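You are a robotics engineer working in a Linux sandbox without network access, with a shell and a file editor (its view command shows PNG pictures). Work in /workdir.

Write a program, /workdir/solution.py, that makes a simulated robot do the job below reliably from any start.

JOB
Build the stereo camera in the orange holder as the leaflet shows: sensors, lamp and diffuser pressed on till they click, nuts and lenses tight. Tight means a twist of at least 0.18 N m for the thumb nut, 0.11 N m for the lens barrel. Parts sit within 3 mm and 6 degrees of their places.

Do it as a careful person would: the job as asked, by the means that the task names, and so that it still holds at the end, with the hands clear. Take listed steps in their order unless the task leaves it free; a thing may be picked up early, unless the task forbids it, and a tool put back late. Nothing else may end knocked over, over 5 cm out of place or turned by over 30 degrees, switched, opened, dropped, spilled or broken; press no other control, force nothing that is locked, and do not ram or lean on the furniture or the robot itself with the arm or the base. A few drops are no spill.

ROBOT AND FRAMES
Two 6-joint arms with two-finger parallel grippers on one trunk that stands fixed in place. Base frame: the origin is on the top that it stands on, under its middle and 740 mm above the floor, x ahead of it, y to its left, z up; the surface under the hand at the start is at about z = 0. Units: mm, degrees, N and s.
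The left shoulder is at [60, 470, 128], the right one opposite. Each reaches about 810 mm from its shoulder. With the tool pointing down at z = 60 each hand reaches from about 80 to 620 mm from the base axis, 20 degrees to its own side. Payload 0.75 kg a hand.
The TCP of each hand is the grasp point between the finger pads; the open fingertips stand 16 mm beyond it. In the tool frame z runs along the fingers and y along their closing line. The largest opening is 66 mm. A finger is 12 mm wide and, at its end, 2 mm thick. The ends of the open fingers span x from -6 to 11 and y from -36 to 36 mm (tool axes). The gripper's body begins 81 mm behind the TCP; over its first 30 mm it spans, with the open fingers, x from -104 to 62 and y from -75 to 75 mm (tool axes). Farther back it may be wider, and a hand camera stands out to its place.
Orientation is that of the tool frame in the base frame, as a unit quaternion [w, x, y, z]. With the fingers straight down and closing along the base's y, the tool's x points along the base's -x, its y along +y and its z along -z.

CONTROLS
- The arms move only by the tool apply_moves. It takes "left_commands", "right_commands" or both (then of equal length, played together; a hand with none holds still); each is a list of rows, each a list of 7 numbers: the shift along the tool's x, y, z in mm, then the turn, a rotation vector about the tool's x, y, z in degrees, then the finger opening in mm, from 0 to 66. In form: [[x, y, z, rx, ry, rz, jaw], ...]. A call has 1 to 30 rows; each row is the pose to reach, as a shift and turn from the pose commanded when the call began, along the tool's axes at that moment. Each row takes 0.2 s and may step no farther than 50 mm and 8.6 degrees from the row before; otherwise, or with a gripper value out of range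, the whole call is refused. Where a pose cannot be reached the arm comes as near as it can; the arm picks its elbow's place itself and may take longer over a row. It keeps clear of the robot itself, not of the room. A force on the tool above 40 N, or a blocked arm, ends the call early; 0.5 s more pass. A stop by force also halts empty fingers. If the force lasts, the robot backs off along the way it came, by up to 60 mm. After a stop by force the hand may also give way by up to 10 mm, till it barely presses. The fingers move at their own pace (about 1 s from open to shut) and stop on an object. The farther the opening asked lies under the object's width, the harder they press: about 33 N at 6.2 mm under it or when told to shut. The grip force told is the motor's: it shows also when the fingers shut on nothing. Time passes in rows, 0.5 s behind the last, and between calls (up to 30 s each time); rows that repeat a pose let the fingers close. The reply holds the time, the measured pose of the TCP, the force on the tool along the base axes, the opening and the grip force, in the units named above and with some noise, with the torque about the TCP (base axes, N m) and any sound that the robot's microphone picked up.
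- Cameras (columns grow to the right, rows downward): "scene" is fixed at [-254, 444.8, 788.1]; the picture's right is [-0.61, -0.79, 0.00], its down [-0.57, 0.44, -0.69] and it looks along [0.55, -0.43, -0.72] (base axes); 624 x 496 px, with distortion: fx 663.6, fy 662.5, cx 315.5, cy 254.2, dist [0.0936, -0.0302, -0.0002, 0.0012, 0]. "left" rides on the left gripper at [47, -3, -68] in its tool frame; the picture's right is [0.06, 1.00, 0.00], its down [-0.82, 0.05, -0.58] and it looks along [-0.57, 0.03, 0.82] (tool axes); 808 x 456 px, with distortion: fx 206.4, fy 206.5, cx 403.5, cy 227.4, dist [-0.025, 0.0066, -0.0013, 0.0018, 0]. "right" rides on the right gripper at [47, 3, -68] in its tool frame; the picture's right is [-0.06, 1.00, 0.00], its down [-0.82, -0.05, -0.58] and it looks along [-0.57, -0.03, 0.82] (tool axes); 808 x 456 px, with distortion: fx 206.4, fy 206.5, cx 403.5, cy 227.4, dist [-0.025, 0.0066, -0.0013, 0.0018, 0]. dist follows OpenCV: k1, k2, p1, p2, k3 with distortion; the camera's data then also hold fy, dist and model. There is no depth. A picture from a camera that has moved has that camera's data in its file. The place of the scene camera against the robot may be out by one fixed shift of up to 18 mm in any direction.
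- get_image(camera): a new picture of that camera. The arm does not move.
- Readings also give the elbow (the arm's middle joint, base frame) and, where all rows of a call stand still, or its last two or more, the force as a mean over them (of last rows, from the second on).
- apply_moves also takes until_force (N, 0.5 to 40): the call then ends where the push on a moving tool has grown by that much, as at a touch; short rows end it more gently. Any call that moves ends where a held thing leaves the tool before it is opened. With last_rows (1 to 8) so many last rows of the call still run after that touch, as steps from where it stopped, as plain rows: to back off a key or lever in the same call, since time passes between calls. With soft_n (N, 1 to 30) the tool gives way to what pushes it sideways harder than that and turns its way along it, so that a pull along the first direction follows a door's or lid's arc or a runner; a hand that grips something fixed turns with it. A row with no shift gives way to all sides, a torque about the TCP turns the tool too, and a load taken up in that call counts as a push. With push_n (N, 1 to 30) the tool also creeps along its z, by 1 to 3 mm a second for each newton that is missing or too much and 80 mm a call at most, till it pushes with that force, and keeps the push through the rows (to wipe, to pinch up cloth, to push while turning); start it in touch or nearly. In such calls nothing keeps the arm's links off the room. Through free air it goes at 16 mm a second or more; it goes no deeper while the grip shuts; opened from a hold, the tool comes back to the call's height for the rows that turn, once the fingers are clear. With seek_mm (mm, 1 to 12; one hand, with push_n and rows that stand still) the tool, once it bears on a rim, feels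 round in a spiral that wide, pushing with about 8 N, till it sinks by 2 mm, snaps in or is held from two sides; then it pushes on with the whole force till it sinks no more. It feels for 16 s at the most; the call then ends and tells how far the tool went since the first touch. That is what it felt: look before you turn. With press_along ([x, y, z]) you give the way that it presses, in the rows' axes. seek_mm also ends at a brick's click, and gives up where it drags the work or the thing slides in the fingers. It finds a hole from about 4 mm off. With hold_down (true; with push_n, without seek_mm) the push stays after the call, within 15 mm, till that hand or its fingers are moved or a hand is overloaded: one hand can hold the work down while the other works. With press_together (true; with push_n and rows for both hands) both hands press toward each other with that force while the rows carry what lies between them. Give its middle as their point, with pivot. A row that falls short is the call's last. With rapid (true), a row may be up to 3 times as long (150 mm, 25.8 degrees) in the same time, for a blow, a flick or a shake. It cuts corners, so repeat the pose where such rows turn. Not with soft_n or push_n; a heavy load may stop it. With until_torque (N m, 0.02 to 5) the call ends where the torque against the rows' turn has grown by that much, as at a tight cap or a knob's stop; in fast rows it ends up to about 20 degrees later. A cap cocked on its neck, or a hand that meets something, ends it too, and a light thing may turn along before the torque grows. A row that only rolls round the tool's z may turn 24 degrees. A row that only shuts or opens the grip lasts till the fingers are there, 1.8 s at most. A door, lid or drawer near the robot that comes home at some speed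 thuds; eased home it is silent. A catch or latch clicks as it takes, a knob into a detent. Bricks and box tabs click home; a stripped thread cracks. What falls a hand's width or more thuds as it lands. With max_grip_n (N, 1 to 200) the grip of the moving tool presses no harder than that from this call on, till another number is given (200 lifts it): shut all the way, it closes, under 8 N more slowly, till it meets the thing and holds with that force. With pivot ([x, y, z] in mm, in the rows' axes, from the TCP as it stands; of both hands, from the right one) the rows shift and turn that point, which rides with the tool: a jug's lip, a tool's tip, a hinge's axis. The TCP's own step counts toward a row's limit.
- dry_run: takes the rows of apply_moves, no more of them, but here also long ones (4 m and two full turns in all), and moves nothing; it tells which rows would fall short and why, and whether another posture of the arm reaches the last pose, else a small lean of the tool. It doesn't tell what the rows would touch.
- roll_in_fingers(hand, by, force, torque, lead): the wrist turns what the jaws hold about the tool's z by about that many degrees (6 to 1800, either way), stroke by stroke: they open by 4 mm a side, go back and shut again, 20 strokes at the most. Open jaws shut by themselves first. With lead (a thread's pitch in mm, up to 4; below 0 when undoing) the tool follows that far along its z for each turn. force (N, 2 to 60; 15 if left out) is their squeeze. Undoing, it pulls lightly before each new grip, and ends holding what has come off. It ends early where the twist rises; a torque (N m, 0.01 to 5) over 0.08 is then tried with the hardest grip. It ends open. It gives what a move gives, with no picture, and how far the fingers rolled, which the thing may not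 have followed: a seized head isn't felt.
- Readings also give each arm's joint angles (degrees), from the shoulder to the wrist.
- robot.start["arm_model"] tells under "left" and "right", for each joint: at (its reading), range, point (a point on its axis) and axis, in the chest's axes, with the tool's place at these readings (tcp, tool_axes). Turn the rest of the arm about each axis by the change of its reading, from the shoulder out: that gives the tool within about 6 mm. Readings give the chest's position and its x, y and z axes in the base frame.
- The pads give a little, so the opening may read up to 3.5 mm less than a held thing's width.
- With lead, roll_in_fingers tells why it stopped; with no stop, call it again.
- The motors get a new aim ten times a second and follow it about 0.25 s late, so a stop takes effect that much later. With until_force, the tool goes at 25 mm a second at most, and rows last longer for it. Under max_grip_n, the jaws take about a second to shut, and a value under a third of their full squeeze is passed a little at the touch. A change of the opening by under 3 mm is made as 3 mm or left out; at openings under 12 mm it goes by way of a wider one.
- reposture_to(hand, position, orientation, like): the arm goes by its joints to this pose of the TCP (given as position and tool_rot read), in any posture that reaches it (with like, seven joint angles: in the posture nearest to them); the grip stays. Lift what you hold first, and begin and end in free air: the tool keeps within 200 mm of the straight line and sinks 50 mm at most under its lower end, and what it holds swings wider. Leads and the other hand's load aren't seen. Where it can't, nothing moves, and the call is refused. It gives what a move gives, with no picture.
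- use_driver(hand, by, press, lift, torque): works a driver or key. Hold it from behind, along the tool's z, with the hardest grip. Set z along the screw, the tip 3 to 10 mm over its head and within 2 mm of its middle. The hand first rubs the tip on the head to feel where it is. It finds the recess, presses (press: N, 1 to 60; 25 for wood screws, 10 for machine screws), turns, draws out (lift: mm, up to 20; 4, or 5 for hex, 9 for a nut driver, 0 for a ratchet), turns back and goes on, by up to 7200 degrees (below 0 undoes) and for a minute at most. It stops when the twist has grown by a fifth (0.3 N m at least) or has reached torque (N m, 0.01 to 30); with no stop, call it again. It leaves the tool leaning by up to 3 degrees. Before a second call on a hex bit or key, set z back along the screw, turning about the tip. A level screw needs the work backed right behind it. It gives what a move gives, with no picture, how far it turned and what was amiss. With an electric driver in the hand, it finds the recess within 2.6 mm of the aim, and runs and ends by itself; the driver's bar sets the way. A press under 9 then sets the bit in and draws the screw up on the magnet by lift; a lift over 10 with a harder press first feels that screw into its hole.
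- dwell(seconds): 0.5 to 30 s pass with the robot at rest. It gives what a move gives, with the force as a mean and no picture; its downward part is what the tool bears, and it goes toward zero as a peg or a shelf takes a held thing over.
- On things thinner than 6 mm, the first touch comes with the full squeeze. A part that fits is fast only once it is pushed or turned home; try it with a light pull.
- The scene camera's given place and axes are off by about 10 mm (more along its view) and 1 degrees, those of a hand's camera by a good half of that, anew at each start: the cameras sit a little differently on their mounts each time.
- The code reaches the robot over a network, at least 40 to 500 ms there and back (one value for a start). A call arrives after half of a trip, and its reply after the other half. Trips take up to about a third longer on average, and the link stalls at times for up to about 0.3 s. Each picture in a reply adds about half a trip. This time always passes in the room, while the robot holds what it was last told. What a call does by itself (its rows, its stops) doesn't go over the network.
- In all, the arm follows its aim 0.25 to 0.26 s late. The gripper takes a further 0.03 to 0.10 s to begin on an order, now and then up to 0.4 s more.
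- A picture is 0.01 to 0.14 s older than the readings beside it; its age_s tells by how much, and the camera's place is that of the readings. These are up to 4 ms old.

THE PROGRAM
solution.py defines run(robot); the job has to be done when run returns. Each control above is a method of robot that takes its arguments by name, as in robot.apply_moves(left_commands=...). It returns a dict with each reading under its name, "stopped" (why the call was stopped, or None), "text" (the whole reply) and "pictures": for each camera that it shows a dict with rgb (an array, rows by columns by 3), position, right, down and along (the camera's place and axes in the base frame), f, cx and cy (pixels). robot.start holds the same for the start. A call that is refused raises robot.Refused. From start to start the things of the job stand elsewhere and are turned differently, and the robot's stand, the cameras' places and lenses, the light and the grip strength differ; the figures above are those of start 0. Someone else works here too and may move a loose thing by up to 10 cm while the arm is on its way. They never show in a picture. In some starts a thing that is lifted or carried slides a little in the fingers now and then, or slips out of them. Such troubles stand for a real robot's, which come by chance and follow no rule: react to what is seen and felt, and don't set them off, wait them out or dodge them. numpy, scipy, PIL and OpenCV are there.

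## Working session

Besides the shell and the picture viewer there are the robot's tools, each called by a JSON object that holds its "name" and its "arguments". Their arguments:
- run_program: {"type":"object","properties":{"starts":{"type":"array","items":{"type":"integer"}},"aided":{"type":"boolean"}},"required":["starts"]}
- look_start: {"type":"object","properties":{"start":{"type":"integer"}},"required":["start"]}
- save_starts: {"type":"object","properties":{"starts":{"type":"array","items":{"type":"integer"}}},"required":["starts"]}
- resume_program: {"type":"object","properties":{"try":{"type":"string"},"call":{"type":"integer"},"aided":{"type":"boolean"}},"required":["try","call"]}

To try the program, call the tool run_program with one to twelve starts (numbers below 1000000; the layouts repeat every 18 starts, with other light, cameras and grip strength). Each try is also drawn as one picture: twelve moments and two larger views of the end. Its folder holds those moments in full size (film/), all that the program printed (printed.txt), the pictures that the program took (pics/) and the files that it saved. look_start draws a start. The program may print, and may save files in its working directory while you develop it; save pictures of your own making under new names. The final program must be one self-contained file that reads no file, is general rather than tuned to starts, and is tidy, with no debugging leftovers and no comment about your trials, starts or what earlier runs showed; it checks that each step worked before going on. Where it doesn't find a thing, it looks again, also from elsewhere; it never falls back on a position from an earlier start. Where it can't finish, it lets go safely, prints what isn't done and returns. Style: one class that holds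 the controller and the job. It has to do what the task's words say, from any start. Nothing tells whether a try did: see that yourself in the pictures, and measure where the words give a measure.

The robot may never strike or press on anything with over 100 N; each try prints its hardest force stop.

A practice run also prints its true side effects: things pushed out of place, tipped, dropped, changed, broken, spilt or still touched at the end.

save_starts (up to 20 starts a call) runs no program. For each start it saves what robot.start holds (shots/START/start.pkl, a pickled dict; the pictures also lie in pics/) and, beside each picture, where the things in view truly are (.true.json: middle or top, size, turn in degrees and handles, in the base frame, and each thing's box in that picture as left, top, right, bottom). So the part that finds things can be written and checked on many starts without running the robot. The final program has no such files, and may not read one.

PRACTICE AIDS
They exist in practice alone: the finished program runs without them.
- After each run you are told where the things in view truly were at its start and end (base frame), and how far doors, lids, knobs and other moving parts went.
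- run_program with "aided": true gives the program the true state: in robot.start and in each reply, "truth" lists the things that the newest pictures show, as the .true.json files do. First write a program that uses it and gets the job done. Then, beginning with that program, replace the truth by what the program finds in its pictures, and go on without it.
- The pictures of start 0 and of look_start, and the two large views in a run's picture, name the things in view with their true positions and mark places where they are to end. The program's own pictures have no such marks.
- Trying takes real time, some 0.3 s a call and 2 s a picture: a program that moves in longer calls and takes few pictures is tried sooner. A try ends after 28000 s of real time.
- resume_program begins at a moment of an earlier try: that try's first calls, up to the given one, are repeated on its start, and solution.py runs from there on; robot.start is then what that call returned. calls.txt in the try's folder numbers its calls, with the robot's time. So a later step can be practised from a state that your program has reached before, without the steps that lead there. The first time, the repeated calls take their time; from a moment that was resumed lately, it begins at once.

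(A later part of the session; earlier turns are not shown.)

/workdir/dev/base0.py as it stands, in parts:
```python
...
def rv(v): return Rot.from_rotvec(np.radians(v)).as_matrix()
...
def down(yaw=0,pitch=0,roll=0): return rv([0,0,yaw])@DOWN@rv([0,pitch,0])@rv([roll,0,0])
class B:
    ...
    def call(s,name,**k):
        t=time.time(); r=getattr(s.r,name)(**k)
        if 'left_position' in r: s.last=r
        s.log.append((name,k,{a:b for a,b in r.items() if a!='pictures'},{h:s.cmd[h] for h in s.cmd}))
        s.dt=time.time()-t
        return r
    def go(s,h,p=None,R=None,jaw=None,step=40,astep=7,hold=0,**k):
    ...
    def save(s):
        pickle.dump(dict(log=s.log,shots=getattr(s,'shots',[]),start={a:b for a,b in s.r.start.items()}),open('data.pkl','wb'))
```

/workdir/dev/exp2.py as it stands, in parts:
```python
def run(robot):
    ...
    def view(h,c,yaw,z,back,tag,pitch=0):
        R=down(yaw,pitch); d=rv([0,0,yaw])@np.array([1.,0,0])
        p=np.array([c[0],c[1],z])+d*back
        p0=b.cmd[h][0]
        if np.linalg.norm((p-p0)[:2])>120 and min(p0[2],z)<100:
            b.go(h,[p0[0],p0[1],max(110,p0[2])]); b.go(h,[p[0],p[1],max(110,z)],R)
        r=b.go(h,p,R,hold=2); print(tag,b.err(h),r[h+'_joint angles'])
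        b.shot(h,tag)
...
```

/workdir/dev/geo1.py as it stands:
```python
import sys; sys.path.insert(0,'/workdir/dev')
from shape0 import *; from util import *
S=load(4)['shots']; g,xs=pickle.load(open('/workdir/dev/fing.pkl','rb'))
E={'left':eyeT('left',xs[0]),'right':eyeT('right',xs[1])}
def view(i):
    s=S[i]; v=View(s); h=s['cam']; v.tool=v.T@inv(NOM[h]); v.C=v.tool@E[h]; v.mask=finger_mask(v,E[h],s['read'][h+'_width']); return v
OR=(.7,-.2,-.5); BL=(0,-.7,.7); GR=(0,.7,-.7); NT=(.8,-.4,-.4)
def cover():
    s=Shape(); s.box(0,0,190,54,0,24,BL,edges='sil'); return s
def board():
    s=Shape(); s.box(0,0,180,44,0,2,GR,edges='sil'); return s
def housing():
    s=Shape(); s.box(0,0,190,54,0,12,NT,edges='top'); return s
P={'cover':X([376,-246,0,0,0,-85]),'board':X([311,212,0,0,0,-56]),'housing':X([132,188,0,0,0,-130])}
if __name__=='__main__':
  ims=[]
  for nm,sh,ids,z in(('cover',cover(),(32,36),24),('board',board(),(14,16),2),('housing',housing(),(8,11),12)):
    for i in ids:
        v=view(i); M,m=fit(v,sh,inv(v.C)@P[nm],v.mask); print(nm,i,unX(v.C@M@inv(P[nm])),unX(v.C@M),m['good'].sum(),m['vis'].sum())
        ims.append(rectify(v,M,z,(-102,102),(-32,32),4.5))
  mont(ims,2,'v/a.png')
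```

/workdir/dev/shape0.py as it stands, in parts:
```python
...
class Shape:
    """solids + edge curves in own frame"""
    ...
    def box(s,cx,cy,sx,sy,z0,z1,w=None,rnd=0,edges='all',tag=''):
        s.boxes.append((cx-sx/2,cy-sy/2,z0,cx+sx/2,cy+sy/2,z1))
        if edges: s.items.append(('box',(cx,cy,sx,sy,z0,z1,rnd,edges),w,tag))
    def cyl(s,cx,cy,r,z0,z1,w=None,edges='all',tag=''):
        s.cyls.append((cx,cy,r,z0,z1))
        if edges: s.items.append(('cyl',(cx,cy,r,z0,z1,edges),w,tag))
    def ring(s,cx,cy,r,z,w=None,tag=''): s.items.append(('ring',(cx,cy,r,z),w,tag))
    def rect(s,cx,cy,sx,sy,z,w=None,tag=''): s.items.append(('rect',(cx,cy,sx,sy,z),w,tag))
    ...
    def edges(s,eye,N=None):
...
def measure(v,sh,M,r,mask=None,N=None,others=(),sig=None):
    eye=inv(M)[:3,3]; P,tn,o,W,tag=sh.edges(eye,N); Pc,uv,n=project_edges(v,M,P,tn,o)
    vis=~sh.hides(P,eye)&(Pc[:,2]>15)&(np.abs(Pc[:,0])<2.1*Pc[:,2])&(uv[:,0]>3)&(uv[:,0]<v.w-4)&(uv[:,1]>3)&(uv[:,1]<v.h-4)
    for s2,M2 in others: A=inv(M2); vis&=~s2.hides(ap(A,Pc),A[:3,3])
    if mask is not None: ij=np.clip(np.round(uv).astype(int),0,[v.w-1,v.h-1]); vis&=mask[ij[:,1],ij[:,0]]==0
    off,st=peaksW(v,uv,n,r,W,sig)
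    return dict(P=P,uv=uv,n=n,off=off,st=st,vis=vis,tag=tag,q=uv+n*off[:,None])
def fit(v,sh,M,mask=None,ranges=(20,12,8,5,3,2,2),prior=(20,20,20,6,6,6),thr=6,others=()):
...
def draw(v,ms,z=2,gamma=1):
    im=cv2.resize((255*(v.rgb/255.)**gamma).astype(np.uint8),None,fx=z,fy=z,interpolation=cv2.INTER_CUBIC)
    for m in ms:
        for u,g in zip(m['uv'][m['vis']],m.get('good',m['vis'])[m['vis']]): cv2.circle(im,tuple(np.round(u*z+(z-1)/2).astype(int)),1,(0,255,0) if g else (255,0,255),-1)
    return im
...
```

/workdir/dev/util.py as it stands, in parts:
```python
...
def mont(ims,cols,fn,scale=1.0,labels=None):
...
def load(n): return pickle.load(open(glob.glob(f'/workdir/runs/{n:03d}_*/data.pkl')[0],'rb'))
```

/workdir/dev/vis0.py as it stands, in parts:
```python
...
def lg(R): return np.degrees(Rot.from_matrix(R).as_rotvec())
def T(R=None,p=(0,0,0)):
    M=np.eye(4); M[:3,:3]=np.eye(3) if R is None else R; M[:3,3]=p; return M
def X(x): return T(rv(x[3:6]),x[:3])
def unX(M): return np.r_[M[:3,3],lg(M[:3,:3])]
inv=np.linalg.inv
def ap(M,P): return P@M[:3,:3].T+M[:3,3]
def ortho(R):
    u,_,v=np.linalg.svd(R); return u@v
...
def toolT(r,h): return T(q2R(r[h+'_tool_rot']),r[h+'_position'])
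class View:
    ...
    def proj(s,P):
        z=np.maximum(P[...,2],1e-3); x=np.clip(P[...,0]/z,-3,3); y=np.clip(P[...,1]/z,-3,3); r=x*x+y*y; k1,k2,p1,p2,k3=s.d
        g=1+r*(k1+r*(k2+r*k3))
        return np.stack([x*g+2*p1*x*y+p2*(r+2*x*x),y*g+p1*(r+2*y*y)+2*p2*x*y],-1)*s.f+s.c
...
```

View /workdir/v/a.png

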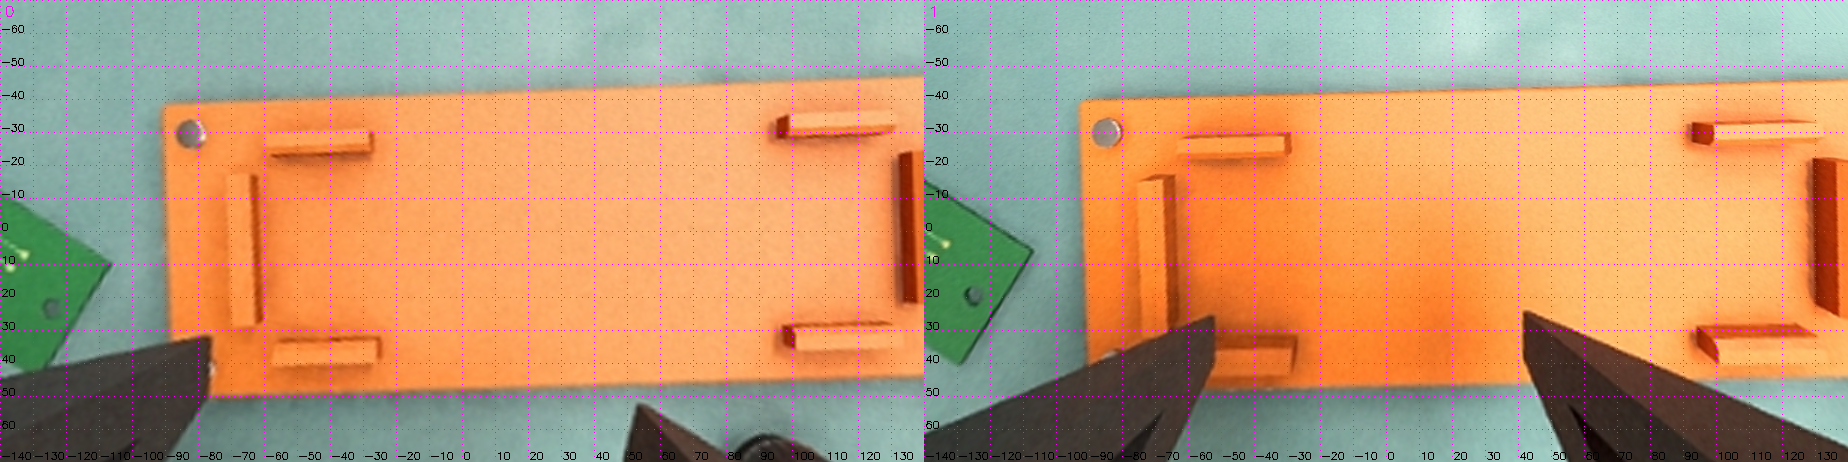

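```bash
cd /workdir; cat > dev/geo3.py <<'E'
from geo1 import *
YE=(.5,.3,-.8); RD=(.8,-.8,0); DK=(-.3,-.4,-.3); WH=(.3,.4,.3)
neg=lambda w:tuple(-a for a in w)
G=dict(hL=242,hW=90,hH=6,hr=1,hsx=113,hsy=37,hsr=4.5,hsz=7, cL=190,cW=54,cH=24,cbx=36,cbr=8.5,cbi=5,cbz=29,chx=82,chr=3,cpr=4,cpz=29,
 bL=180,bW=44,bH=1.6,bhx=82,bhr=3.25,bpx=36,bpw=11,bpz=5,bsw=26,bsl=26,bsz=15, gL=190,gW=54,gH=12,gr=1,gsx=82,gsr=2.5,gsz=47,gbr=5.5,gbz=12,
 sW=22,sH=13,sr=.5,sc=11,nr=13,nH=12,ni=2.7,lr=14,lH=28,li=9.5,lz=10,lr2=11,ar=9,aH=16,ar2=5.5,aH2=21)
def shapes(G):
    g=type('g',(),G); o={}
    s=o['holder']=Shape(); s.box(0,0,g.hL,g.hW,0,g.hH,OR,edges='sil',rnd=g.hr)
    for a in(1,-1):
        s.box(a*99,0,6,44,6,14,edges=None)
        for b in(1,-1): s.ring(a*g.hsx,b*g.hsy,g.hsr,g.hsz,neg(OR)); s.box(a*75,b*31,30,6,6,14,edges=None)
    s=o['cover']=Shape(); s.box(0,0,g.cL,g.cW,0,g.cH,BL,edges='sil')
    for a in(1,-1): s.cyl(a*g.cbx,0,g.cbr,g.cH,g.cbz,(1,0,0),edges='top'); s.ring(a*g.cbx,0,g.cbi,g.cbz,DK); s.ring(a*g.chx,0,g.chr,g.cH,(0,-.3,-.7))
    s.cyl(0,0,g.cpr,g.cH,g.cpz,(.8,0,-.6),edges='sil')
    s=o['board']=Shape(); s.box(0,0,g.bL,g.bW,0,g.bH,GR,edges='sil'); s.box(0,0,g.bsl,g.bsw,g.bH,g.bsz,DK,edges='sil')
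    for a in(1,-1): s.ring(a*g.bhx,0,g.bhr,g.bH,neg(GR)); s.box(a*g.bpx,0,g.bpw,g.bpw,g.bH,g.bpz,(.5,0,.5),edges='sil')
    s=o['housing']=Shape(); s.box(0,0,g.gL,g.gW,0,g.gH,NT,edges='top',rnd=g.gr)
    for a in(1,-1): s.cyl(a*g.gsx,0,g.gsr,g.gbz+3,g.gsz,None,edges='sil')
    s=o['sensor']=Shape(); s.box(0,0,g.sW,g.sW,0,g.sH,RD,edges='sil',rnd=g.sr); s.rect(0,0,g.sc,g.sc,g.sH,neg(RD))
    s=o['nut']=Shape(); s.cyl(0,0,g.nr,0,g.nH,YE,edges='sil'); s.ring(0,0,g.ni,g.nH,neg(YE))
    s=o['lens']=Shape(); s.cyl(0,0,g.lr,g.lz,g.lH,DK,edges='sil'); s.cyl(0,0,g.lr2,0,g.lz,DK,edges='sil'); s.ring(0,0,g.li,g.lH,DK)
    s=o['lamp']=Shape(); s.cyl(0,0,g.ar,0,g.aH,YE,edges='sil'); s.cyl(0,0,g.ar2,g.aH,g.aH2,(.3,.3,.5),edges='sil')
    return o
O=[['holder',337,-19,-91.5],['cover',376,-246,-85],['board',311,212,-56],['housing',132,188,-130],['sensor',412,130,37],['sensor',462,266,33],['nut',227,-75,0],['lens',178,-365,0],['lens',415,-78,0],['lamp',462,-1,0]]
O0=np.array([o[1:] for o in O],float); OP=O0.copy(); OS=np.array([[30,30,10]]+[[.3,.3,.3]]*(len(O)-1))
pose=lambda p:X([p[0],p[1],0,0,0,p[2]])
main={'housing':3,'board':2,'sensor':2,'holder':0,'cover':1,'nut':0,'diff':0,'lamp':0}
if __name__=='__main__':
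    ids=list(range(6,25))+list(range(31,37))+[38,39,40,43,44,45,46,47]; V={i:view(i) for i in ids}; C={}
    sh=shapes(G)
    for i in ids:
        k=main[S[i]['tag']]; v=V[i]; M,m=fit(v,sh[O[k][0]],inv(v.C)@pose(OP[k]),v.mask,prior=(8,8,8,3,3,3)); C[i]=pose(OP[k])@inv(M)
    keys=list(G); G0=dict(G)
    for it,r in enumerate((8,6,5,4,3,2,2,2)):
        sh=shapes(G); nG=len(keys); n=nG+OP.size+6*len(ids); H=np.zeros((n,n)); b=np.zeros(n); tot=[]
        shd={k:shapes({**G,k:G[k]+1e-3}) for k in keys}
        for ii,i in enumerate(ids):
            v=V[i]
            for k,o in enumerate(O):
                if k==8 and i>42: continue
                M=inv(C[i])@pose(OP[k])
                if np.linalg.norm(M[:3,3])>(300 if k<4 else 220) or M[2,3]<20: continue
                N={}; m=measure(v,sh[o[0]],M,r,v.mask,N,others=[(sh[q[0]],inv(C[i])@pose(OP[j])) for j,q in enumerate(O) if j!=k]); ok=m['vis']&(m['st']>8)
                if ok.sum()<8: continue
                P,q,nn=m['P'][ok],m['q'][ok],m['n'][ok]; f=lambda M,P:((v.proj(ap(M,P))-q)*nn).sum(1); e=f(M,P); J=np.zeros((len(e),n)); eye=inv(M)[:3,3]
                pre={'holder':'h','cover':'c','board':'b','housing':'g','sensor':'s','nut':'n','lens':'l','lamp':'a'}[o[0]]
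                for j,key in enumerate(keys):
                    if key[0]==pre:
                        P2=shd[key][o[0]].edges(eye,N)[0]
                        if len(P2)==len(ok): J[:,j]=(f(M,P2[ok])-e)/1e-3
                for j in range(3): J[:,nG+3*k+j]=(f(inv(C[i])@pose(OP[k]+np.eye(3)[j]*1e-3),P)-e)/1e-3
                for j in range(6): J[:,nG+OP.size+6*ii+j]=(f(inv(C[i]@X(np.eye(6)[j]*1e-3))@pose(OP[k]),P)-e)/1e-3
                sg=max(.35,r/5); w=1/(1+(e/sg)**2/2)/sg**2/4; H+=J.T@(J*w[:,None]); b+=J.T@(w*e); tot.append(e)
        pr=np.r_[[1/(.05 if k in('cL','bL') else 2)**2 for k in keys],1/OS.ravel()**2,np.ones(6*len(ids))*.01]
        b+=pr*np.r_[[G[k]-G0[k] for k in keys],(OP-O0).ravel(),np.zeros(6*len(ids))]; H+=np.diag(pr); d=-np.linalg.solve(H,b)
        for j,k in enumerate(keys): G[k]+=d[j]
        OP+=d[nG:nG+OP.size].reshape(-1,3)
        for ii,i in enumerate(ids): C[i]=C[i]@X(d[nG+OP.size+6*ii:][:6])
        print(it,np.median(np.abs(np.hstack(tot))))
    sd=np.sqrt(np.diag(inv(H))); print(', '.join(f'{k}={G[k]:.2f}({sd[j]:.2f})' for j,k in enumerate(keys))); print(OP)
    for ii,i in enumerate(ids):
        v=V[i]; h=S[i]['cam']; tt=C[i]@inv(E[h]); print(i,h,np.array(S[i]['read'][h+'_joint angles'])[[0,1,3,4,5,6]],'dp',tt[:3,3]-v.tool[:3,3],'dr',lg(tt[:3,:3]@v.tool[:3,:3].T),sd[nG+OP.size+6*ii:][3:6].max().round(2))
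    pickle.dump((G,OP,C),open('/workdir/dev/geo.pkl','wb'))
E
time python3 dev/geo3.py
```

```text
0 0.8023049237416082
1 0.42951653736888934
2 0.3315984186746971
3 0.274600695884844
4 0.24532059946742446
5 0.21455531837734815
6 0.2080808564973152
7 0.19675648046679395
hL=248.87(0.41), hW=90.32(0.19), hH=6.88(0.53), hr=2.95(0.82), hsx=114.70(0.13), hsy=35.24(0.05), hsr=4.28(0.03), hsz=8.30(0.13), cL=190.00(0.05), cW=54.10(0.06), cH=22.44(0.23), cbx=36.04(0.07), cbr=8.11(0.02), cbi=4.78(0.03), cbz=27.35(0.31), chx=81.95(0.10), chr=2.71(0.06), cpr=3.82(0.07), cpz=26.69(0.55), bL=179.99(0.05), bW=43.71(0.07), bH=1.00(0.12), bhx=82.03(0.07), bhr=2.95(0.04), bpx=36.08(0.06), bpw=9.78(0.08), bpz=5.21(0.19), bsw=23.80(0.11), bsl=23.92(0.12), bsz=13.69(0.18), gL=190.32(0.85), gW=54.03(0.43), gH=11.51(0.79), gr=-0.88(1.40), gsx=81.73(0.26), gsr=2.12(0.04), gsz=43.03(0.30), gbr=5.50(2.00), gbz=12.01(0.33), sW=21.43(0.13), sH=12.71(0.15), sr=0.40(0.23), sc=11.07(0.10), nr=12.28(0.09), nH=11.08(0.25), ni=2.46(0.13), lr=11.66(0.17), lH=29.85(0.53), li=10.53(0.15), lz=10.34(0.60), lr2=9.42(0.34), ar=8.61(0.09), aH=16.62(0.27), ar2=4.30(0.14), aH2=20.69(0.23)
[[ 339.95  -20.29  -90.1 ]
 [ 375.97 -245.87  -85.48]
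 [ 310.81  212.08  -55.76]
 [ 131.63  188.06 -129.76]
 [ 412.28  129.75   36.99]
 [ 462.16  265.98   32.99]
 [ 227.31  -74.93   -0.  ]
 [ 178.   -365.      0.  ]
 [ 415.08  -77.8    -0.  ]
 [ 461.76   -1.26   -0.  ]]
6 left [ 78.1  -4.7 123.1  -0.7  60.8 -51.2] dp [ 3.09 -0.64  1.36] dr [ 0.88 -0.49  1.19] 0.65
7 left [ 76.4  -3.8 122.7  -0.7  60.6  -8.9] dp [-3.46 -3.22  7.47] dr [ 3.25 -2.4   1.34] 0.45
8 left [ 74.4  -3.8 122.7  -0.6  60.6  34.2] dp [3.45 1.08 1.23] dr [-0.06 -0.3   1.13] 0.19
9 left [ 73.1  -4.5 124.4  -0.6  60.6  78.2] dp [ 1.68 -2.27  0.1 ] dr [ 0.86 -0.97  1.59] 0.23
10 left [ 73.3  -6.4 126.5  -0.5  60.2 123.2] dp [ 2.62 -0.44  1.18] dr [ 0.28 -0.64  1.28] 0.26
11 left [65.2 11.1 99.8  9.9 91.4 23.8] dp [2.98 0.7  0.88] dr [ 1.23 -1.08  1.11] 0.26
12 left [ 46.2  11.  110.    0.1  58.3  -9.7] dp [ 1.41  0.35 -0.19] dr [ 0.61 -0.67  1.13] 0.3
13 left [ 44.6  11.  110.5   0.1  57.7  34.3] dp [ 1.49  0.14 -0.01] dr [ 0.7  -0.6   1.09] 0.13
14 left [ 43.5  11.  112.5   0.2  57.2  77. ] dp [ 1.66 -0.1  -0.09] dr [ 0.87 -0.84  1.05] 0.24
15 left [ 43.7   9.3 115.2   0.1  56.4 123.7] dp [ 1.9   0.12 -0.32] dr [ 0.78 -0.81  1.  ] 0.15
16 left [ 27.9  14.4 103.3  23.   75.3  53.5] dp [ 0.17  0.87 -0.56] dr [ 1.53 -0.04  0.91] 0.16
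17 left [ 43.8  31.3  78.3   0.3  69.7 -38.9] dp [ 1.83 -0.14  0.29] dr [ 1.11 -0.28  1.28] 0.2
18 left [44.  31.4 78.5  0.  69.6  5.9] dp [ 1.16 -0.07  0.29] dr [ 0.73 -0.5   1.32] 0.18
19 left [44.  31.5 78.5  0.  69.5 50.6] dp [1.28 0.48 1.12] dr [-0.4  -0.49  1.2 ] 0.37
20 left [ 59.5  42.2  54.2  -0.2  83.2 -29.9] dp [ 1.57  1.19 -0.53] dr [ 0.09 -0.86  1.44] 0.4
21 left [58.6 42.6 54.3 -0.2 82.9 13.4] dp [ 0.95 -0.25  1.19] dr [ 0.53 -0.89  1.62] 0.2
22 left [57.7 42.6 56.8 -0.3 81.7 57.6] dp [ 2.85  7.4  -7.63] dr [-3.48  0.63  1.21] 0.17
23 left [ 57.3  40.3  61.9   0.   79.4 101.9] dp [-0.84 -2.64  0.63] dr [ 1.02 -3.47  1.51] 0.26
24 left [ 51.1  58.2  16.9  14.1 113.   65.1] dp [-1.97 17.23 -8.7 ] dr [-4.34 -1.19  2.27] 0.4
31 right [ 32.9  12.2 104.5   0.4  63.5  72.3] dp [-0.77 -1.86  0.85] dr [1.72 2.22 0.27] 0.29
32 right [ 34.2  13.8 102.6   0.2  63.3  29.6] dp [-0.72 -2.25  0.59] dr [1.59 2.48 0.25] 0.25
33 right [ 35.8  13.9 102.3   0.2  63.6 -14.1] dp [-0.59 -2.53  0.76] dr [1.6  2.67 0.22] 0.21
34 right [ 37.   14.  103.2   0.3  63.1 -58.2] dp [-0.51 -2.64  0.88] dr [1.35 2.86 0.25] 0.15
35 right [  37.3   12.8  106.     0.3   62.1 -102.8] dp [-0.24 -2.68  0.56] dr [1.42 3.01 0.14] 0.2
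36 right [28.2 31.2 72.4  9.6 99.3 22.3] dp [ 0.55 -1.04  3.94] dr [3.17 2.8  0.83] 0.17
38 right [ 68.6  17.  103.   -0.4  61.1  23.6] dp [-7.59  9.19 -5.39] dr [ 1.22  4.54 -3.9 ] 0.63
39 right [ 66.   15.2 105.7  -0.4  60.2  21.1] dp [-8.44  5.31 -5.86] dr [ 0.42  1.91 -2.88] 1.92
40 right [ 68.6   7.6 116.4  -0.4  56.8  23.7] dp [ 1.26 -4.2   0.44] dr [-0.12  3.63  0.18] 0.27
43 right [ 50.7  56.3  35.5   0.   90.4 -62. ] dp [ 1.92 -6.4  -0.06] dr [1.18 2.92 2.07] 0.77
44 right [ 47.5  49.8  47.7   0.   84.5 -65.4] dp [-2.31 -7.4   0.11] dr [2.08 0.97 0.43] 0.16
45 right [ 62.4  41.9  57.7  -0.3  81.3 -20.7] dp [ 0.72 -6.04 -0.81] dr [0.31 3.11 1.17] 0.18
46 right [61.3 41.8 57.9 -0.3 81.3 22.7] dp [ 0.49 -2.66 -6.35] dr [-2.12  3.06  0.82] 0.27
47 right [60.3 40.5 61.8 -0.2 79.3 67.1] dp [-1.05 -4.15 -0.55] dr [-0.11  1.15  0.82] 0.17
real	0m9.902s
user	0m18.090s
sys	0m0.220s
```

```bash
cd /workdir; python3 - <<'E'
s=open('dev/geo3.py').read()
s=s.replace("hL=242,hW=90,hH=6,hr=1,hsx=113,hsy=37,hsr=4.5,hsz=7","hL=250,hW=90,hH=6,hr=1.5,hsx=115,hsy=35,hsr=4.3,hsz=7.5").replace("cH=24","cH=22").replace("cbz=29","cbz=27").replace("cbr=8.5","cbr=8.1")
s=s.replace("bpw=11","bpw=10").replace("bsw=26,bsl=26,bsz=15","bsw=24,bsl=24,bsz=14").replace("lr=14,lH=28,li=9.5,lz=10,lr2=11","lr=12.5,lH=28,li=8.3,lz=10,lr2=10").replace("nr=13","nr=12.3").replace("337,-19,-91.5","340,-20,-90").replace("gsz=47","gsz=46")
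s=s.replace("M,m=fit(v,sh[O[k][0]],inv(v.C)@pose(OP[k]),v.mask,prior=(8,8,8,3,3,3)); C[i]=pose(OP[k])@inv(M)",
"h=S[i]['cam']; e=[1.5,0,0,.8,-.7,1.2] if h=='left' else [0,-4,0,1,3,.7]; C[i]=T(rv(e[3:])@v.tool[:3,:3],v.tool[:3,3]+e[:3])@E[h]")
s=s.replace("(8,6,5,4,3,2,2,2)","(8,8,6,6,5,4,4,3,3,2,2,2,2)").replace("np.ones(6*len(ids))*.01","np.ones(6*len(ids))*(1 if it<3 else .01)").replace("else 2)**2","else (.1 if it<5 else 2))**2").replace("        print(it,np.median(np.abs(np.hstack(tot))))\n","    print(it,np.median(np.abs(np.hstack(tot))))\n")
s+='''
    sh=shapes(G); ims=[]
    for i in(9,16,45,44):
        v=V[i]; ms=[]
        for k,o in enumerate(O):
            M=inv(C[i])@pose(OP[k]); m=measure(v,sh[o[0]],M,2,v.mask); m['good']=(m['st']>8)&(np.abs(m['off'])<.7); ms.append(m)
        ims.append(draw(v,ms)[:640,330:1300])
    mont(ims,2,'v/a.png')
'''
open('dev/geo3.py','w').write(s)
E
python3 dev/geo3.py
```

```text
12 0.16937812871586327
hL=249.69(0.38), hW=89.96(0.18), hH=7.50(0.39), hr=2.35(0.86), hsx=115.12(0.12), hsy=35.03(0.04), hsr=4.30(0.02), hsz=8.46(0.11), cL=190.00(0.05), cW=54.08(0.06), cH=22.26(0.22), cbx=36.04(0.07), cbr=8.11(0.02), cbi=4.78(0.03), cbz=27.17(0.30), chx=81.96(0.10), chr=2.71(0.06), cpr=3.83(0.07), cpz=26.56(0.54), bL=179.98(0.05), bW=43.73(0.06), bH=0.80(0.09), bhx=82.09(0.06), bhr=2.95(0.04), bpx=36.12(0.06), bpw=9.75(0.07), bpz=4.96(0.13), bsw=23.68(0.10), bsl=23.89(0.10), bsz=13.77(0.12), gL=190.00(2.00), gW=53.24(0.59), gH=11.58(1.82), gr=1.39(1.85), gsx=81.91(0.29), gsr=1.95(0.04), gsz=45.36(0.29), gbr=5.50(2.00), gbz=11.23(0.36), sW=21.38(0.13), sH=12.52(0.15), sr=0.28(0.23), sc=11.05(0.10), nr=12.30(0.07), nH=11.28(0.20), ni=2.49(0.09), lr=13.55(0.10), lH=28.05(0.29), li=9.46(0.08), lz=10.72(0.34), lr2=11.76(0.19), ar=8.73(0.07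), aH=15.99(0.18), ar2=5.13(0.10), aH2=20.10(0.18)
[[ 339.96  -20.24  -90.05]
 [ 375.94 -245.94  -85.45]
 [ 310.78  212.35  -55.78]
 [ 131.68  188.08 -129.8 ]
 [ 412.13  130.     37.  ]
 [ 461.92  266.     33.  ]
 [ 227.27  -74.87   -0.  ]
 [ 178.   -365.      0.  ]
 [ 415.01  -78.     -0.  ]
 [ 462.27   -1.62   -0.  ]]
6 left [ 78.1  -4.7 123.1  -0.7  60.8 -51.2] dp [ 0.79 -4.23  3.42] dr [ 2.49 -0.64  1.75] 1.19
7 left [ 76.4  -3.8 122.7  -0.7  60.6  -8.9] dp [2.28 0.88 1.81] dr [ 0.13 -0.28  1.12] 0.18
8 left [ 74.4  -3.8 122.7  -0.6  60.6  34.2] dp [2.89 0.46 0.28] dr [ 0.25 -0.56  1.26] 0.19
9 left [ 73.1  -4.5 124.4  -0.6  60.6  78.2] dp [ 1.92 -1.04 -0.47] dr [ 0.7  -1.03  1.39] 0.27
10 left [ 73.3  -6.4 126.5  -0.5  60.2 123.2] dp [ 2.2  -0.18  0.82] dr [ 0.42 -0.73  1.19] 0.27
11 left [65.2 11.1 99.8  9.9 91.4 23.8] dp [3.21 0.67 0.6 ] dr [ 1.34 -1.05  1.13] 0.28
12 left [ 46.2  11.  110.    0.1  58.3  -9.7] dp [ 1.42  0.58 -0.32] dr [ 0.65 -0.63  1.09] 0.3
13 left [ 44.6  11.  110.5   0.1  57.7  34.3] dp [ 1.61  0.51 -0.2 ] dr [ 0.6  -0.47  1.09] 0.12
14 left [ 43.5  11.  112.5   0.2  57.2  77. ] dp [ 1.69  0.19 -0.28] dr [ 0.85 -0.79  1.02] 0.23
15 left [ 43.7   9.3 115.2   0.1  56.4 123.7] dp [ 2.22  0.54 -0.33] dr [ 0.56 -0.34  0.99] 0.18
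16 left [ 27.9  14.4 103.3  23.   75.3  53.5] dp [ 0.14  0.97 -0.76] dr [ 1.6  -0.06  0.89] 0.17
17 left [ 43.8  31.3  78.3   0.3  69.7 -38.9] dp [1.67 0.17 0.02] dr [ 0.99 -0.28  1.3 ] 0.19
18 left [44.  31.4 78.5  0.  69.6  5.9] dp [1.09 0.25 0.07] dr [ 0.64 -0.51  1.31] 0.17
19 left [44.  31.5 78.5  0.  69.5 50.6] dp [ 0.88 -0.01  0.34] dr [ 0.59 -0.95  1.24] 0.33
20 left [ 59.5  42.2  54.2  -0.2  83.2 -29.9] dp [1.17 0.08 1.38] dr [ 0.77 -0.61  1.69] 0.38
21 left [58.6 42.6 54.3 -0.2 82.9 13.4] dp [1.27 0.33 1.19] dr [ 0.41 -0.72  1.65] 0.18
22 left [57.7 42.6 56.8 -0.3 81.7 57.6] dp [ 1.48 -0.14  0.63] dr [ 0.47 -0.77  1.49] 0.09
23 left [ 57.3  40.3  61.9   0.   79.4 101.9] dp [0.87 0.22 0.78] dr [ 0.33 -1.78  1.46] 0.2
24 left [ 51.1  58.2  16.9  14.1 113.   65.1] dp [ 0.77  0.93 -0.17] dr [ 1.2  -0.51  1.86] 0.22
31 right [ 32.9  12.2 104.5   0.4  63.5  72.3] dp [-0.79 -1.92  0.66] dr [1.71 2.22 0.3 ] 0.28
32 right [ 34.2  13.8 102.6   0.2  63.3  29.6] dp [-0.76 -2.32  0.41] dr [1.6  2.47 0.28] 0.25
33 right [ 35.8  13.9 102.3   0.2  63.6 -14.1] dp [-0.63 -2.59  0.57] dr [1.61 2.65 0.24] 0.22
34 right [ 37.   14.  103.2   0.3  63.1 -58.2] dp [-0.59 -2.82  0.63] dr [1.48 2.82 0.28] 0.15
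35 right [  37.3   12.8  106.     0.3   62.1 -102.8] dp [-0.31 -2.77  0.37] dr [1.45 2.98 0.17] 0.2
36 right [28.2 31.2 72.4  9.6 99.3 22.3] dp [ 0.24 -1.27  3.87] dr [3.26 2.63 0.87] 0.17
38 right [ 68.6  17.  103.   -0.4  61.1  23.6] dp [ 1.06 -4.43  0.82] dr [-0.45  3.49  0.2 ] 0.21
39 right [ 66.   15.2 105.7  -0.4  60.2  21.1] dp [ 1.12 -4.06  0.39] dr [-0.2   3.25  0.16] 0.21
40 right [ 68.6   7.6 116.4  -0.4  56.8  23.7] dp [ 0.85 -4.75  1.42] dr [-0.2   3.76  0.14] 0.24
43 right [ 50.7  56.3  35.5   0.   90.4 -62. ] dp [-0.54 -5.76  1.26] dr [0.67 2.49 1.34] 0.7
44 right [ 47.5  49.8  47.7   0.   84.5 -65.4] dp [ 0.33 -5.05  0.14] dr [1.29 3.07 1.33] 0.1
45 right [ 62.4  41.9  57.7  -0.3  81.3 -20.7] dp [ 0.6  -5.65  0.12] dr [0.05 3.27 1.1 ] 0.18
46 right [61.3 41.8 57.9 -0.3 81.3 22.7] dp [ 0.3  -5.27 -0.8 ] dr [0.25 2.89 0.98] 0.16
47 right [60.3 40.5 61.8 -0.2 79.3 67.1] dp [ 0.46 -5.16 -0.41] dr [0.3  2.88 0.94] 0.09
```

View /workdir/v/a.png

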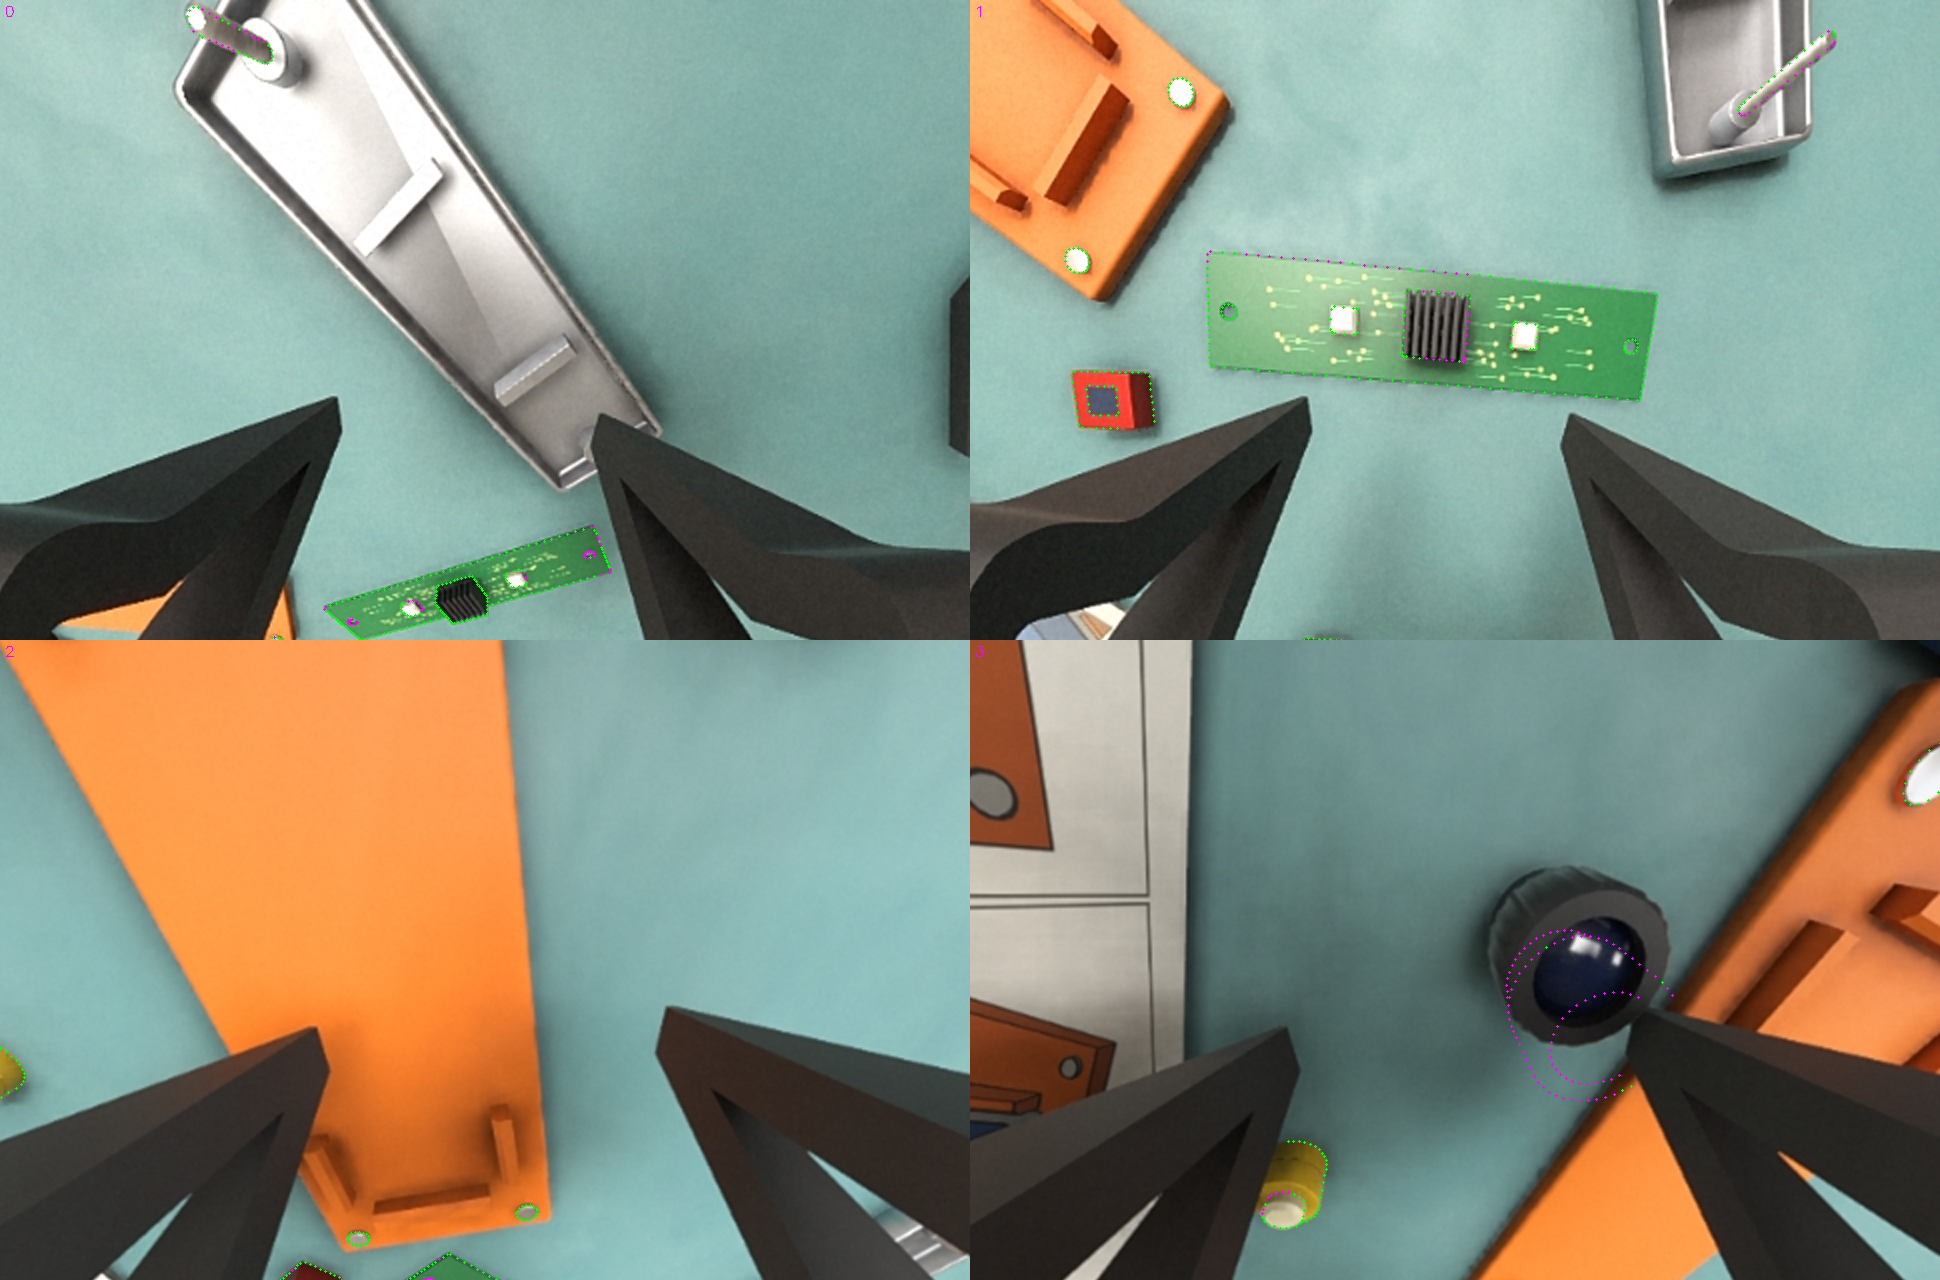

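```bash
cd /workdir; sed -i 's|s.boxes.append((cx-sx/2,cy-sy/2,z0,cx+sx/2,cy+sy/2,z1))|s.boxes.append((cx-sx/2+rnd,cy-sy/2+rnd,z0+rnd,cx+sx/2-rnd,cy+sy/2-rnd,z1-rnd))|' dev/shape0.py
sed -i 's/hH=6,hr=1.5/hH=8,hr=2/; s/hsz=7.5/hsz=8.6/; s/lr=12.5,lH=28,li=8.3,lz=10,lr2=10/lr=13.6,lH=28,li=9.5,lz=10,lr2=11.8/' dev/geo3.py
python3 dev/geo3.py | head -2; cat > dev/kin1.py <<'E'
from geo3 import *
from scipy.optimize import least_squares
G,OP,C=pickle.load(open('/workdir/dev/geo.pkl','rb'))
def fk(h,q):
    sy=1 if h=='left' else -1
    am=AM[h]; M=np.eye(4)
    for j in (0,1,3,4,5,6):
        a=np.array(am['axis'][j]); a=a/np.linalg.norm(a); p=np.array(am['point'][j])+[0,0,128]; R=rv(a*(q[j]-am['at'][j])); M=M@T(R,p-R@p)
    return M@T(ortho(np.array(am['tool_axes']).T),np.array(am['tcp'])+[0,0,128])
AM=load(4)['start']['arm_model']
for h in('left','right'):
    ids=[i for i in C if S[i]['cam']==h and i not in(6,43)]
    tools={i:view(i).tool for i in ids}; Q={i:np.array(S[i]['read'][h+'_joint angles']) for i in ids}
    print('fk err',np.abs([unX(inv(fk(h,Q[i]))@tools[i]) for i in ids]).max(0))
    def model(x,i):
        q=Q[i].copy(); d=np.zeros(7); d[[0,1,3,4,5,6]]=x[:6]
        A=fk(h,q); B=fk(h,q+d); return X(np.r_[x[6:9],x[15:17],0])@B@inv(A)@tools[i]@X(x[9:15])
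    def res(x,pr):
        o=[]
        for i in ids:
            m=model(x,i); t=C[i]@inv(E[h]); o.append(np.r_[(t[:3,3]-m[:3,3])/.4,lg(t[:3,:3]@m[:3,:3].T)/.2])
        return np.r_[np.hstack(o),x/pr]
    for nm,pr in(('joint',[3]*6+[1e-3]*11),('joint+base',[3]*6+[20]*3+[1e-3]*8),('joint+tool',[3]*6+[1e-3]*3+[20]*3+[3]*3+[1e-3]*2),('all',[3]*6+[20]*6+[3]*5)):
        r=least_squares(res,np.zeros(17),args=(np.array(pr),),x_scale=pr); e=r.fun[:-17].reshape(-1,6)*[.4,.4,.4,.2,.2,.2]; print(h,nm,r.x,e.std(0))
E
python3 dev/kin1.py
```

```text
12 0.1655238698815699
hL=249.62(0.25), hW=89.69(0.10), hH=7.08(0.14), hr=0.95(0.20), hsx=115.06(0.10), hsy=35.04(0.04), hsr=4.30(0.02), hsz=8.88(0.08), cL=190.00(0.05), cW=54.08(0.06), cH=22.62(0.18), cbx=36.02(0.07), cbr=8.11(0.02), cbi=4.78(0.03), cbz=27.57(0.25), chx=81.96(0.10), chr=2.72(0.06), cpr=3.85(0.07), cpz=26.84(0.51), bL=179.97(0.05), bW=43.62(0.06), bH=1.06(0.09), bhx=82.09(0.06), bhr=2.95(0.04), bpx=36.12(0.06), bpw=9.76(0.07), bpz=5.16(0.13), bsw=23.68(0.10), bsl=23.93(0.10), bsz=13.94(0.12), gL=190.04(0.65), gW=53.75(0.30), gH=12.35(0.28), gr=0.14(0.27), gsx=82.27(0.24), gsr=2.18(0.04), gsz=44.93(0.25), gbr=5.50(2.00), gbz=11.82(0.31), sW=21.35(0.13), sH=12.57(0.13), sr=0.29(0.22), sc=11.03(0.10), nr=12.38(0.07), nH=10.97(0.19), ni=2.50(0.09), lr=13.55(0.09), lH=27.81(0.24), li=9.45(0.07), lz=10.52(0.31), lr2=11.83(0.18), ar=8.70(0.07), aH=15.94(0.18), ar2=5.09(0.10), aH2=20.08(0.17)
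fk err [1.22 1.57 1.83 0.14 0.13 0.09]
left joint [ 0.19  0.15 -0.33 -0.95  0.27  1.83  0.   -0.   -0.    0.   -0.    0.    0.    0.   -0.   -0.    0.  ] [0.3  0.47 0.52 0.16 0.34 0.09]
left joint+base [ 0.26 -0.   -0.26 -0.92  0.41  1.9   1.04 -0.31 -0.79  0.    0.   -0.    0.    0.   -0.   -0.    0.  ] [0.3  0.36 0.46 0.16 0.34 0.1 ]
left joint+tool [ 0.24  0.13 -0.4  -1.08  0.39  2.17  0.   -0.   -0.    0.01 -0.09  0.45  0.21  0.09  0.25 -0.    0.  ] [0.34 0.47 0.49 0.17 0.29 0.08]
left all [ 0.32 -0.16 -0.3  -1.17  0.57  1.3   0.67 -0.68 -1.88  0.19 -0.04 -0.79  0.23 -0.01 -0.73  0.02  0.21] [0.36 0.34 0.3  0.17 0.28 0.07]
fk err [0.55 0.58 0.92 0.1  0.11 0.1 ]
right joint [-1.5   0.35 -0.59  2.87  1.68 -3.01  0.   -0.    0.    0.   -0.   -0.   -0.   -0.   -0.   -0.   -0.  ] [0.78 0.82 0.32 0.11 0.13 0.06]
right joint+base [-1.03  0.33 -0.37  2.95  1.45 -2.58  3.29 -2.33  0.92  0.    0.    0.   -0.   -0.   -0.   -0.   -0.  ] [0.21 0.19 0.33 0.11 0.14 0.06]
right joint+tool [-1.45  0.52 -0.51  2.84  1.46 -1.6   0.   -0.   -0.    0.34 -0.3  -1.74 -0.07 -0.05 -1.36  0.   -0.  ] [0.74 0.7  0.39 0.13 0.12 0.06]
right all [-1.05  0.61 -0.41  3.01  1.49 -1.17  3.86 -2.03  0.84  0.12  0.13 -0.55 -0.08 -0.01 -1.45  0.13 -0.3 ] [0.18 0.18 0.16 0.07 0.13 0.06]
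```

```bash
cd /workdir; cat > dev/kin0.py <<'E'
from vis0 import *
class Kin:
    def __init__(s,start,h):
        am=start['arm_model'][h]; J=[j for j,r in enumerate(am['range']) if r[1]>r[0]]; s.J=J; s.h=h
        c=np.array([0,0,128.])
        s.ax=np.array([am['axis'][j] for j in J]); s.ax/=np.linalg.norm(s.ax,axis=1)[:,None]; s.pt=np.array([am['point'][j] for j in J])+c
        s.at=np.array(am['at'])[J]; s.rng=np.array(am['range'])[J]; s.M=T(ortho(np.array(am['tool_axes']).T),np.array(am['tcp'])+c)
    def fk(s,q,jac=False):
        M=np.eye(4); A=[];P=[]; Rs=Rot.from_rotvec(s.ax*np.radians(q-s.at)[:,None]).as_matrix()
        for a,p,R in zip(s.ax,s.pt,Rs):
            A.append(M[:3,:3]@a); P.append(ap(M,p)); M=M@T(R,p-R@p)
        M=M@s.M
        if not jac: return M
        A=np.array(A); return M,np.r_[np.cross(A,M[:3,3]-np.array(P)).T*np.pi/180,A.T]
    def ik(s,M,q):
        q=np.array(q,float)
        for _ in range(30):
            A,J=s.fk(q,True); e=np.r_[M[:3,3]-A[:3,3],lg(M[:3,:3]@A[:3,:3].T)]
            if np.abs(e).max()<1e-4: break
            d=np.linalg.solve(J.T@J+1e-4*np.eye(6),J.T@e); q+=d*min(1,20/np.abs(d).max())
        return q
    def read(s,r):
        h=s.h; q=np.array(r[h+'_joint angles'])[s.J]; M=toolT(r,h); A,J=s.fk(q,True); e=np.r_[M[:3,3]-A[:3,3],lg(M[:3,:3]@A[:3,:3].T)]
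        W=np.diag(1/np.array([.07]*3+[.04]*3)**2)
        return q+np.linalg.solve(J.T@W@J+np.eye(6)/.04**2,J.T@W@e)
    def tau(s,r):
        J=s.fk(s.read(r),True)[1]; return J[:3].T@np.array(r[s.h+'_wrist_force'])*180/np.pi/1000+J[3:].T@np.array(r[s.h+'_ft_torque'])
E
cat > dev/exp3.py <<'E'
def run(robot):
    b=B(robot); rng=np.random.default_rng(0)
    b.go('right',[250,-330,200])
    h='left'
    for c in([330,60,100],[250,250,80]):
        b.go(h,c,down(-30),hold=3)
        for k in range(3): b.call('dwell',seconds=1)
        for ax in range(3):
            for d in [2]*5+[-2]*10+[2]*5:
                b.go(h,b.cmd[h][0]+np.eye(3)[ax]*d*(2 if ax==2 else 1),hold=2)
        for ax in range(3):
            for d in [.5]*4+[-.5]*8+[.5]*4:
                b.go(h,R=rv(np.eye(3)[ax]*d)@b.cmd[h][1],hold=2)
        for k in range(20):
            b.go(h,np.array(c)+rng.normal(size=3)*[15,15,12],rv(rng.normal(size=3)*2)@down(-30),hold=int(rng.integers(0,4)))
        b.call('dwell',seconds=1);b.call('dwell',seconds=5)
    b.save()
E
cat dev/base0.py dev/exp3.py > solution.py
```

```text
(no output)
```

{"name": "run_program", "arguments": {"starts": [0,2]}}

```text
start 0: the program ran to its end; ended at 436 s after 269 calls; force stops 0; side effects: none; picture: runs/005_start0/film.png
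truly, at the start (base frame, mm): camera housing middle [132.0, 188.0, 24.0], turned -130.0 degrees; camera board middle [311.0, 212.0, 8.0], turned -56.0 degrees; camera cover middle [376.0, -246.0, 15.0], turned -85.0 degrees; image sensor middle [412.0, 130.0, 7.0], turned 37.0 degrees; thumb nut middle [227.0, -75.0, 6.0], turned -1.0 degrees; lens barrel middle [178.0, -365.0, 14.0], turned 51.0 degrees; image sensor middle [462.0, 266.0, 7.0], turned 33.0 degrees; thumb nut middle [227.0, -468.0, 6.0], turned -120.0 degrees; lens barrel middle [415.0, -78.0, 14.0], turned -175.0 degrees; fill lamp middle [462.0, -1.0, 11.0], turned 164.0 degrees; lamp diffuser middle [206.0, -128.0, 8.0], turned -179.0 degrees; camera leaflet middle [589.0, -20.0, 133.0], turned -90.0 degrees
truly, at the end (base frame, mm): camera housing middle [132.0, 188.0, 24.0], turned -130.0 degrees; camera board middle [311.0, 212.0, 8.0], turned -56.0 degrees; camera cover middle [376.0, -246.0, 15.0], turned -85.0 degrees; image sensor middle [412.0, 130.0, 7.0], turned 37.0 degrees; thumb nut middle [227.0, -75.0, 6.0], turned -1.0 degrees; lens barrel middle [178.0, -365.0, 14.0], turned 51.0 degrees; image sensor middle [462.0, 266.0, 7.0], turned 33.0 degrees; thumb nut middle [227.0, -468.0, 6.0], turned -120.0 degrees; lens barrel middle [415.0, -78.0, 14.0], turned -175.0 degrees; fill lamp middle [462.0, -1.0, 11.0], turned 164.0 degrees; lamp diffuser middle [206.0, -128.0, 8.0], turned -179.0 degrees; camera leaflet middle [589.0, -20.0, 133.0], turned -90.0 degrees

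start 2: the program ran to its end; ended at 363 s after 269 calls; force stops 0; side effects: none; picture: runs/005_start2/film.png
truly, at the start (base frame, mm): camera housing middle [101.0, 276.0, 24.0], turned -92.0 degrees; camera board middle [448.0, 355.0, 8.0], turned 4.0 degrees; camera cover middle [403.0, -389.0, 15.0], turned 142.0 degrees; image sensor middle [259.0, 91.0, 7.0], turned -145.0 degrees; thumb nut middle [130.0, -203.0, 6.0], turned 159.0 degrees; lens barrel middle [172.0, -97.0, 14.0], turned -87.0 degrees; image sensor middle [374.0, 163.0, 7.0], turned 77.0 degrees; thumb nut middle [165.0, -152.0, 6.0], turned -119.0 degrees; lens barrel middle [251.0, 12.0, 14.0], turned 91.0 degrees; fill lamp middle [378.0, -214.0, 11.0], turned -160.0 degrees; lamp diffuser middle [268.0, -323.0, 8.0], turned -180.0 degrees; camera leaflet middle [571.0, -40.0, 133.0], turned -90.0 degrees
truly, at the end (base frame, mm): camera housing middle [101.0, 276.0, 24.0], turned -92.0 degrees; camera board middle [448.0, 355.0, 8.0], turned 4.0 degrees; camera cover middle [403.0, -389.0, 15.0], turned 142.0 degrees; image sensor middle [259.0, 91.0, 7.0], turned -145.0 degrees; thumb nut middle [130.0, -203.0, 6.0], turned 159.0 degrees; lens barrel middle [172.0, -97.0, 14.0], turned -87.0 degrees; image sensor middle [374.0, 163.0, 7.0], turned 77.0 degrees; thumb nut middle [165.0, -152.0, 6.0], turned -119.0 degrees; lens barrel middle [251.0, 12.0, 14.0], turned 91.0 degrees; fill lamp middle [378.0, -214.0, 11.0], turned -160.0 degrees; lamp diffuser middle [268.0, -323.0, 8.0], turned -180.0 degrees; camera leaflet middle [571.0, -40.0, 133.0], turned -90.0 degrees
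```

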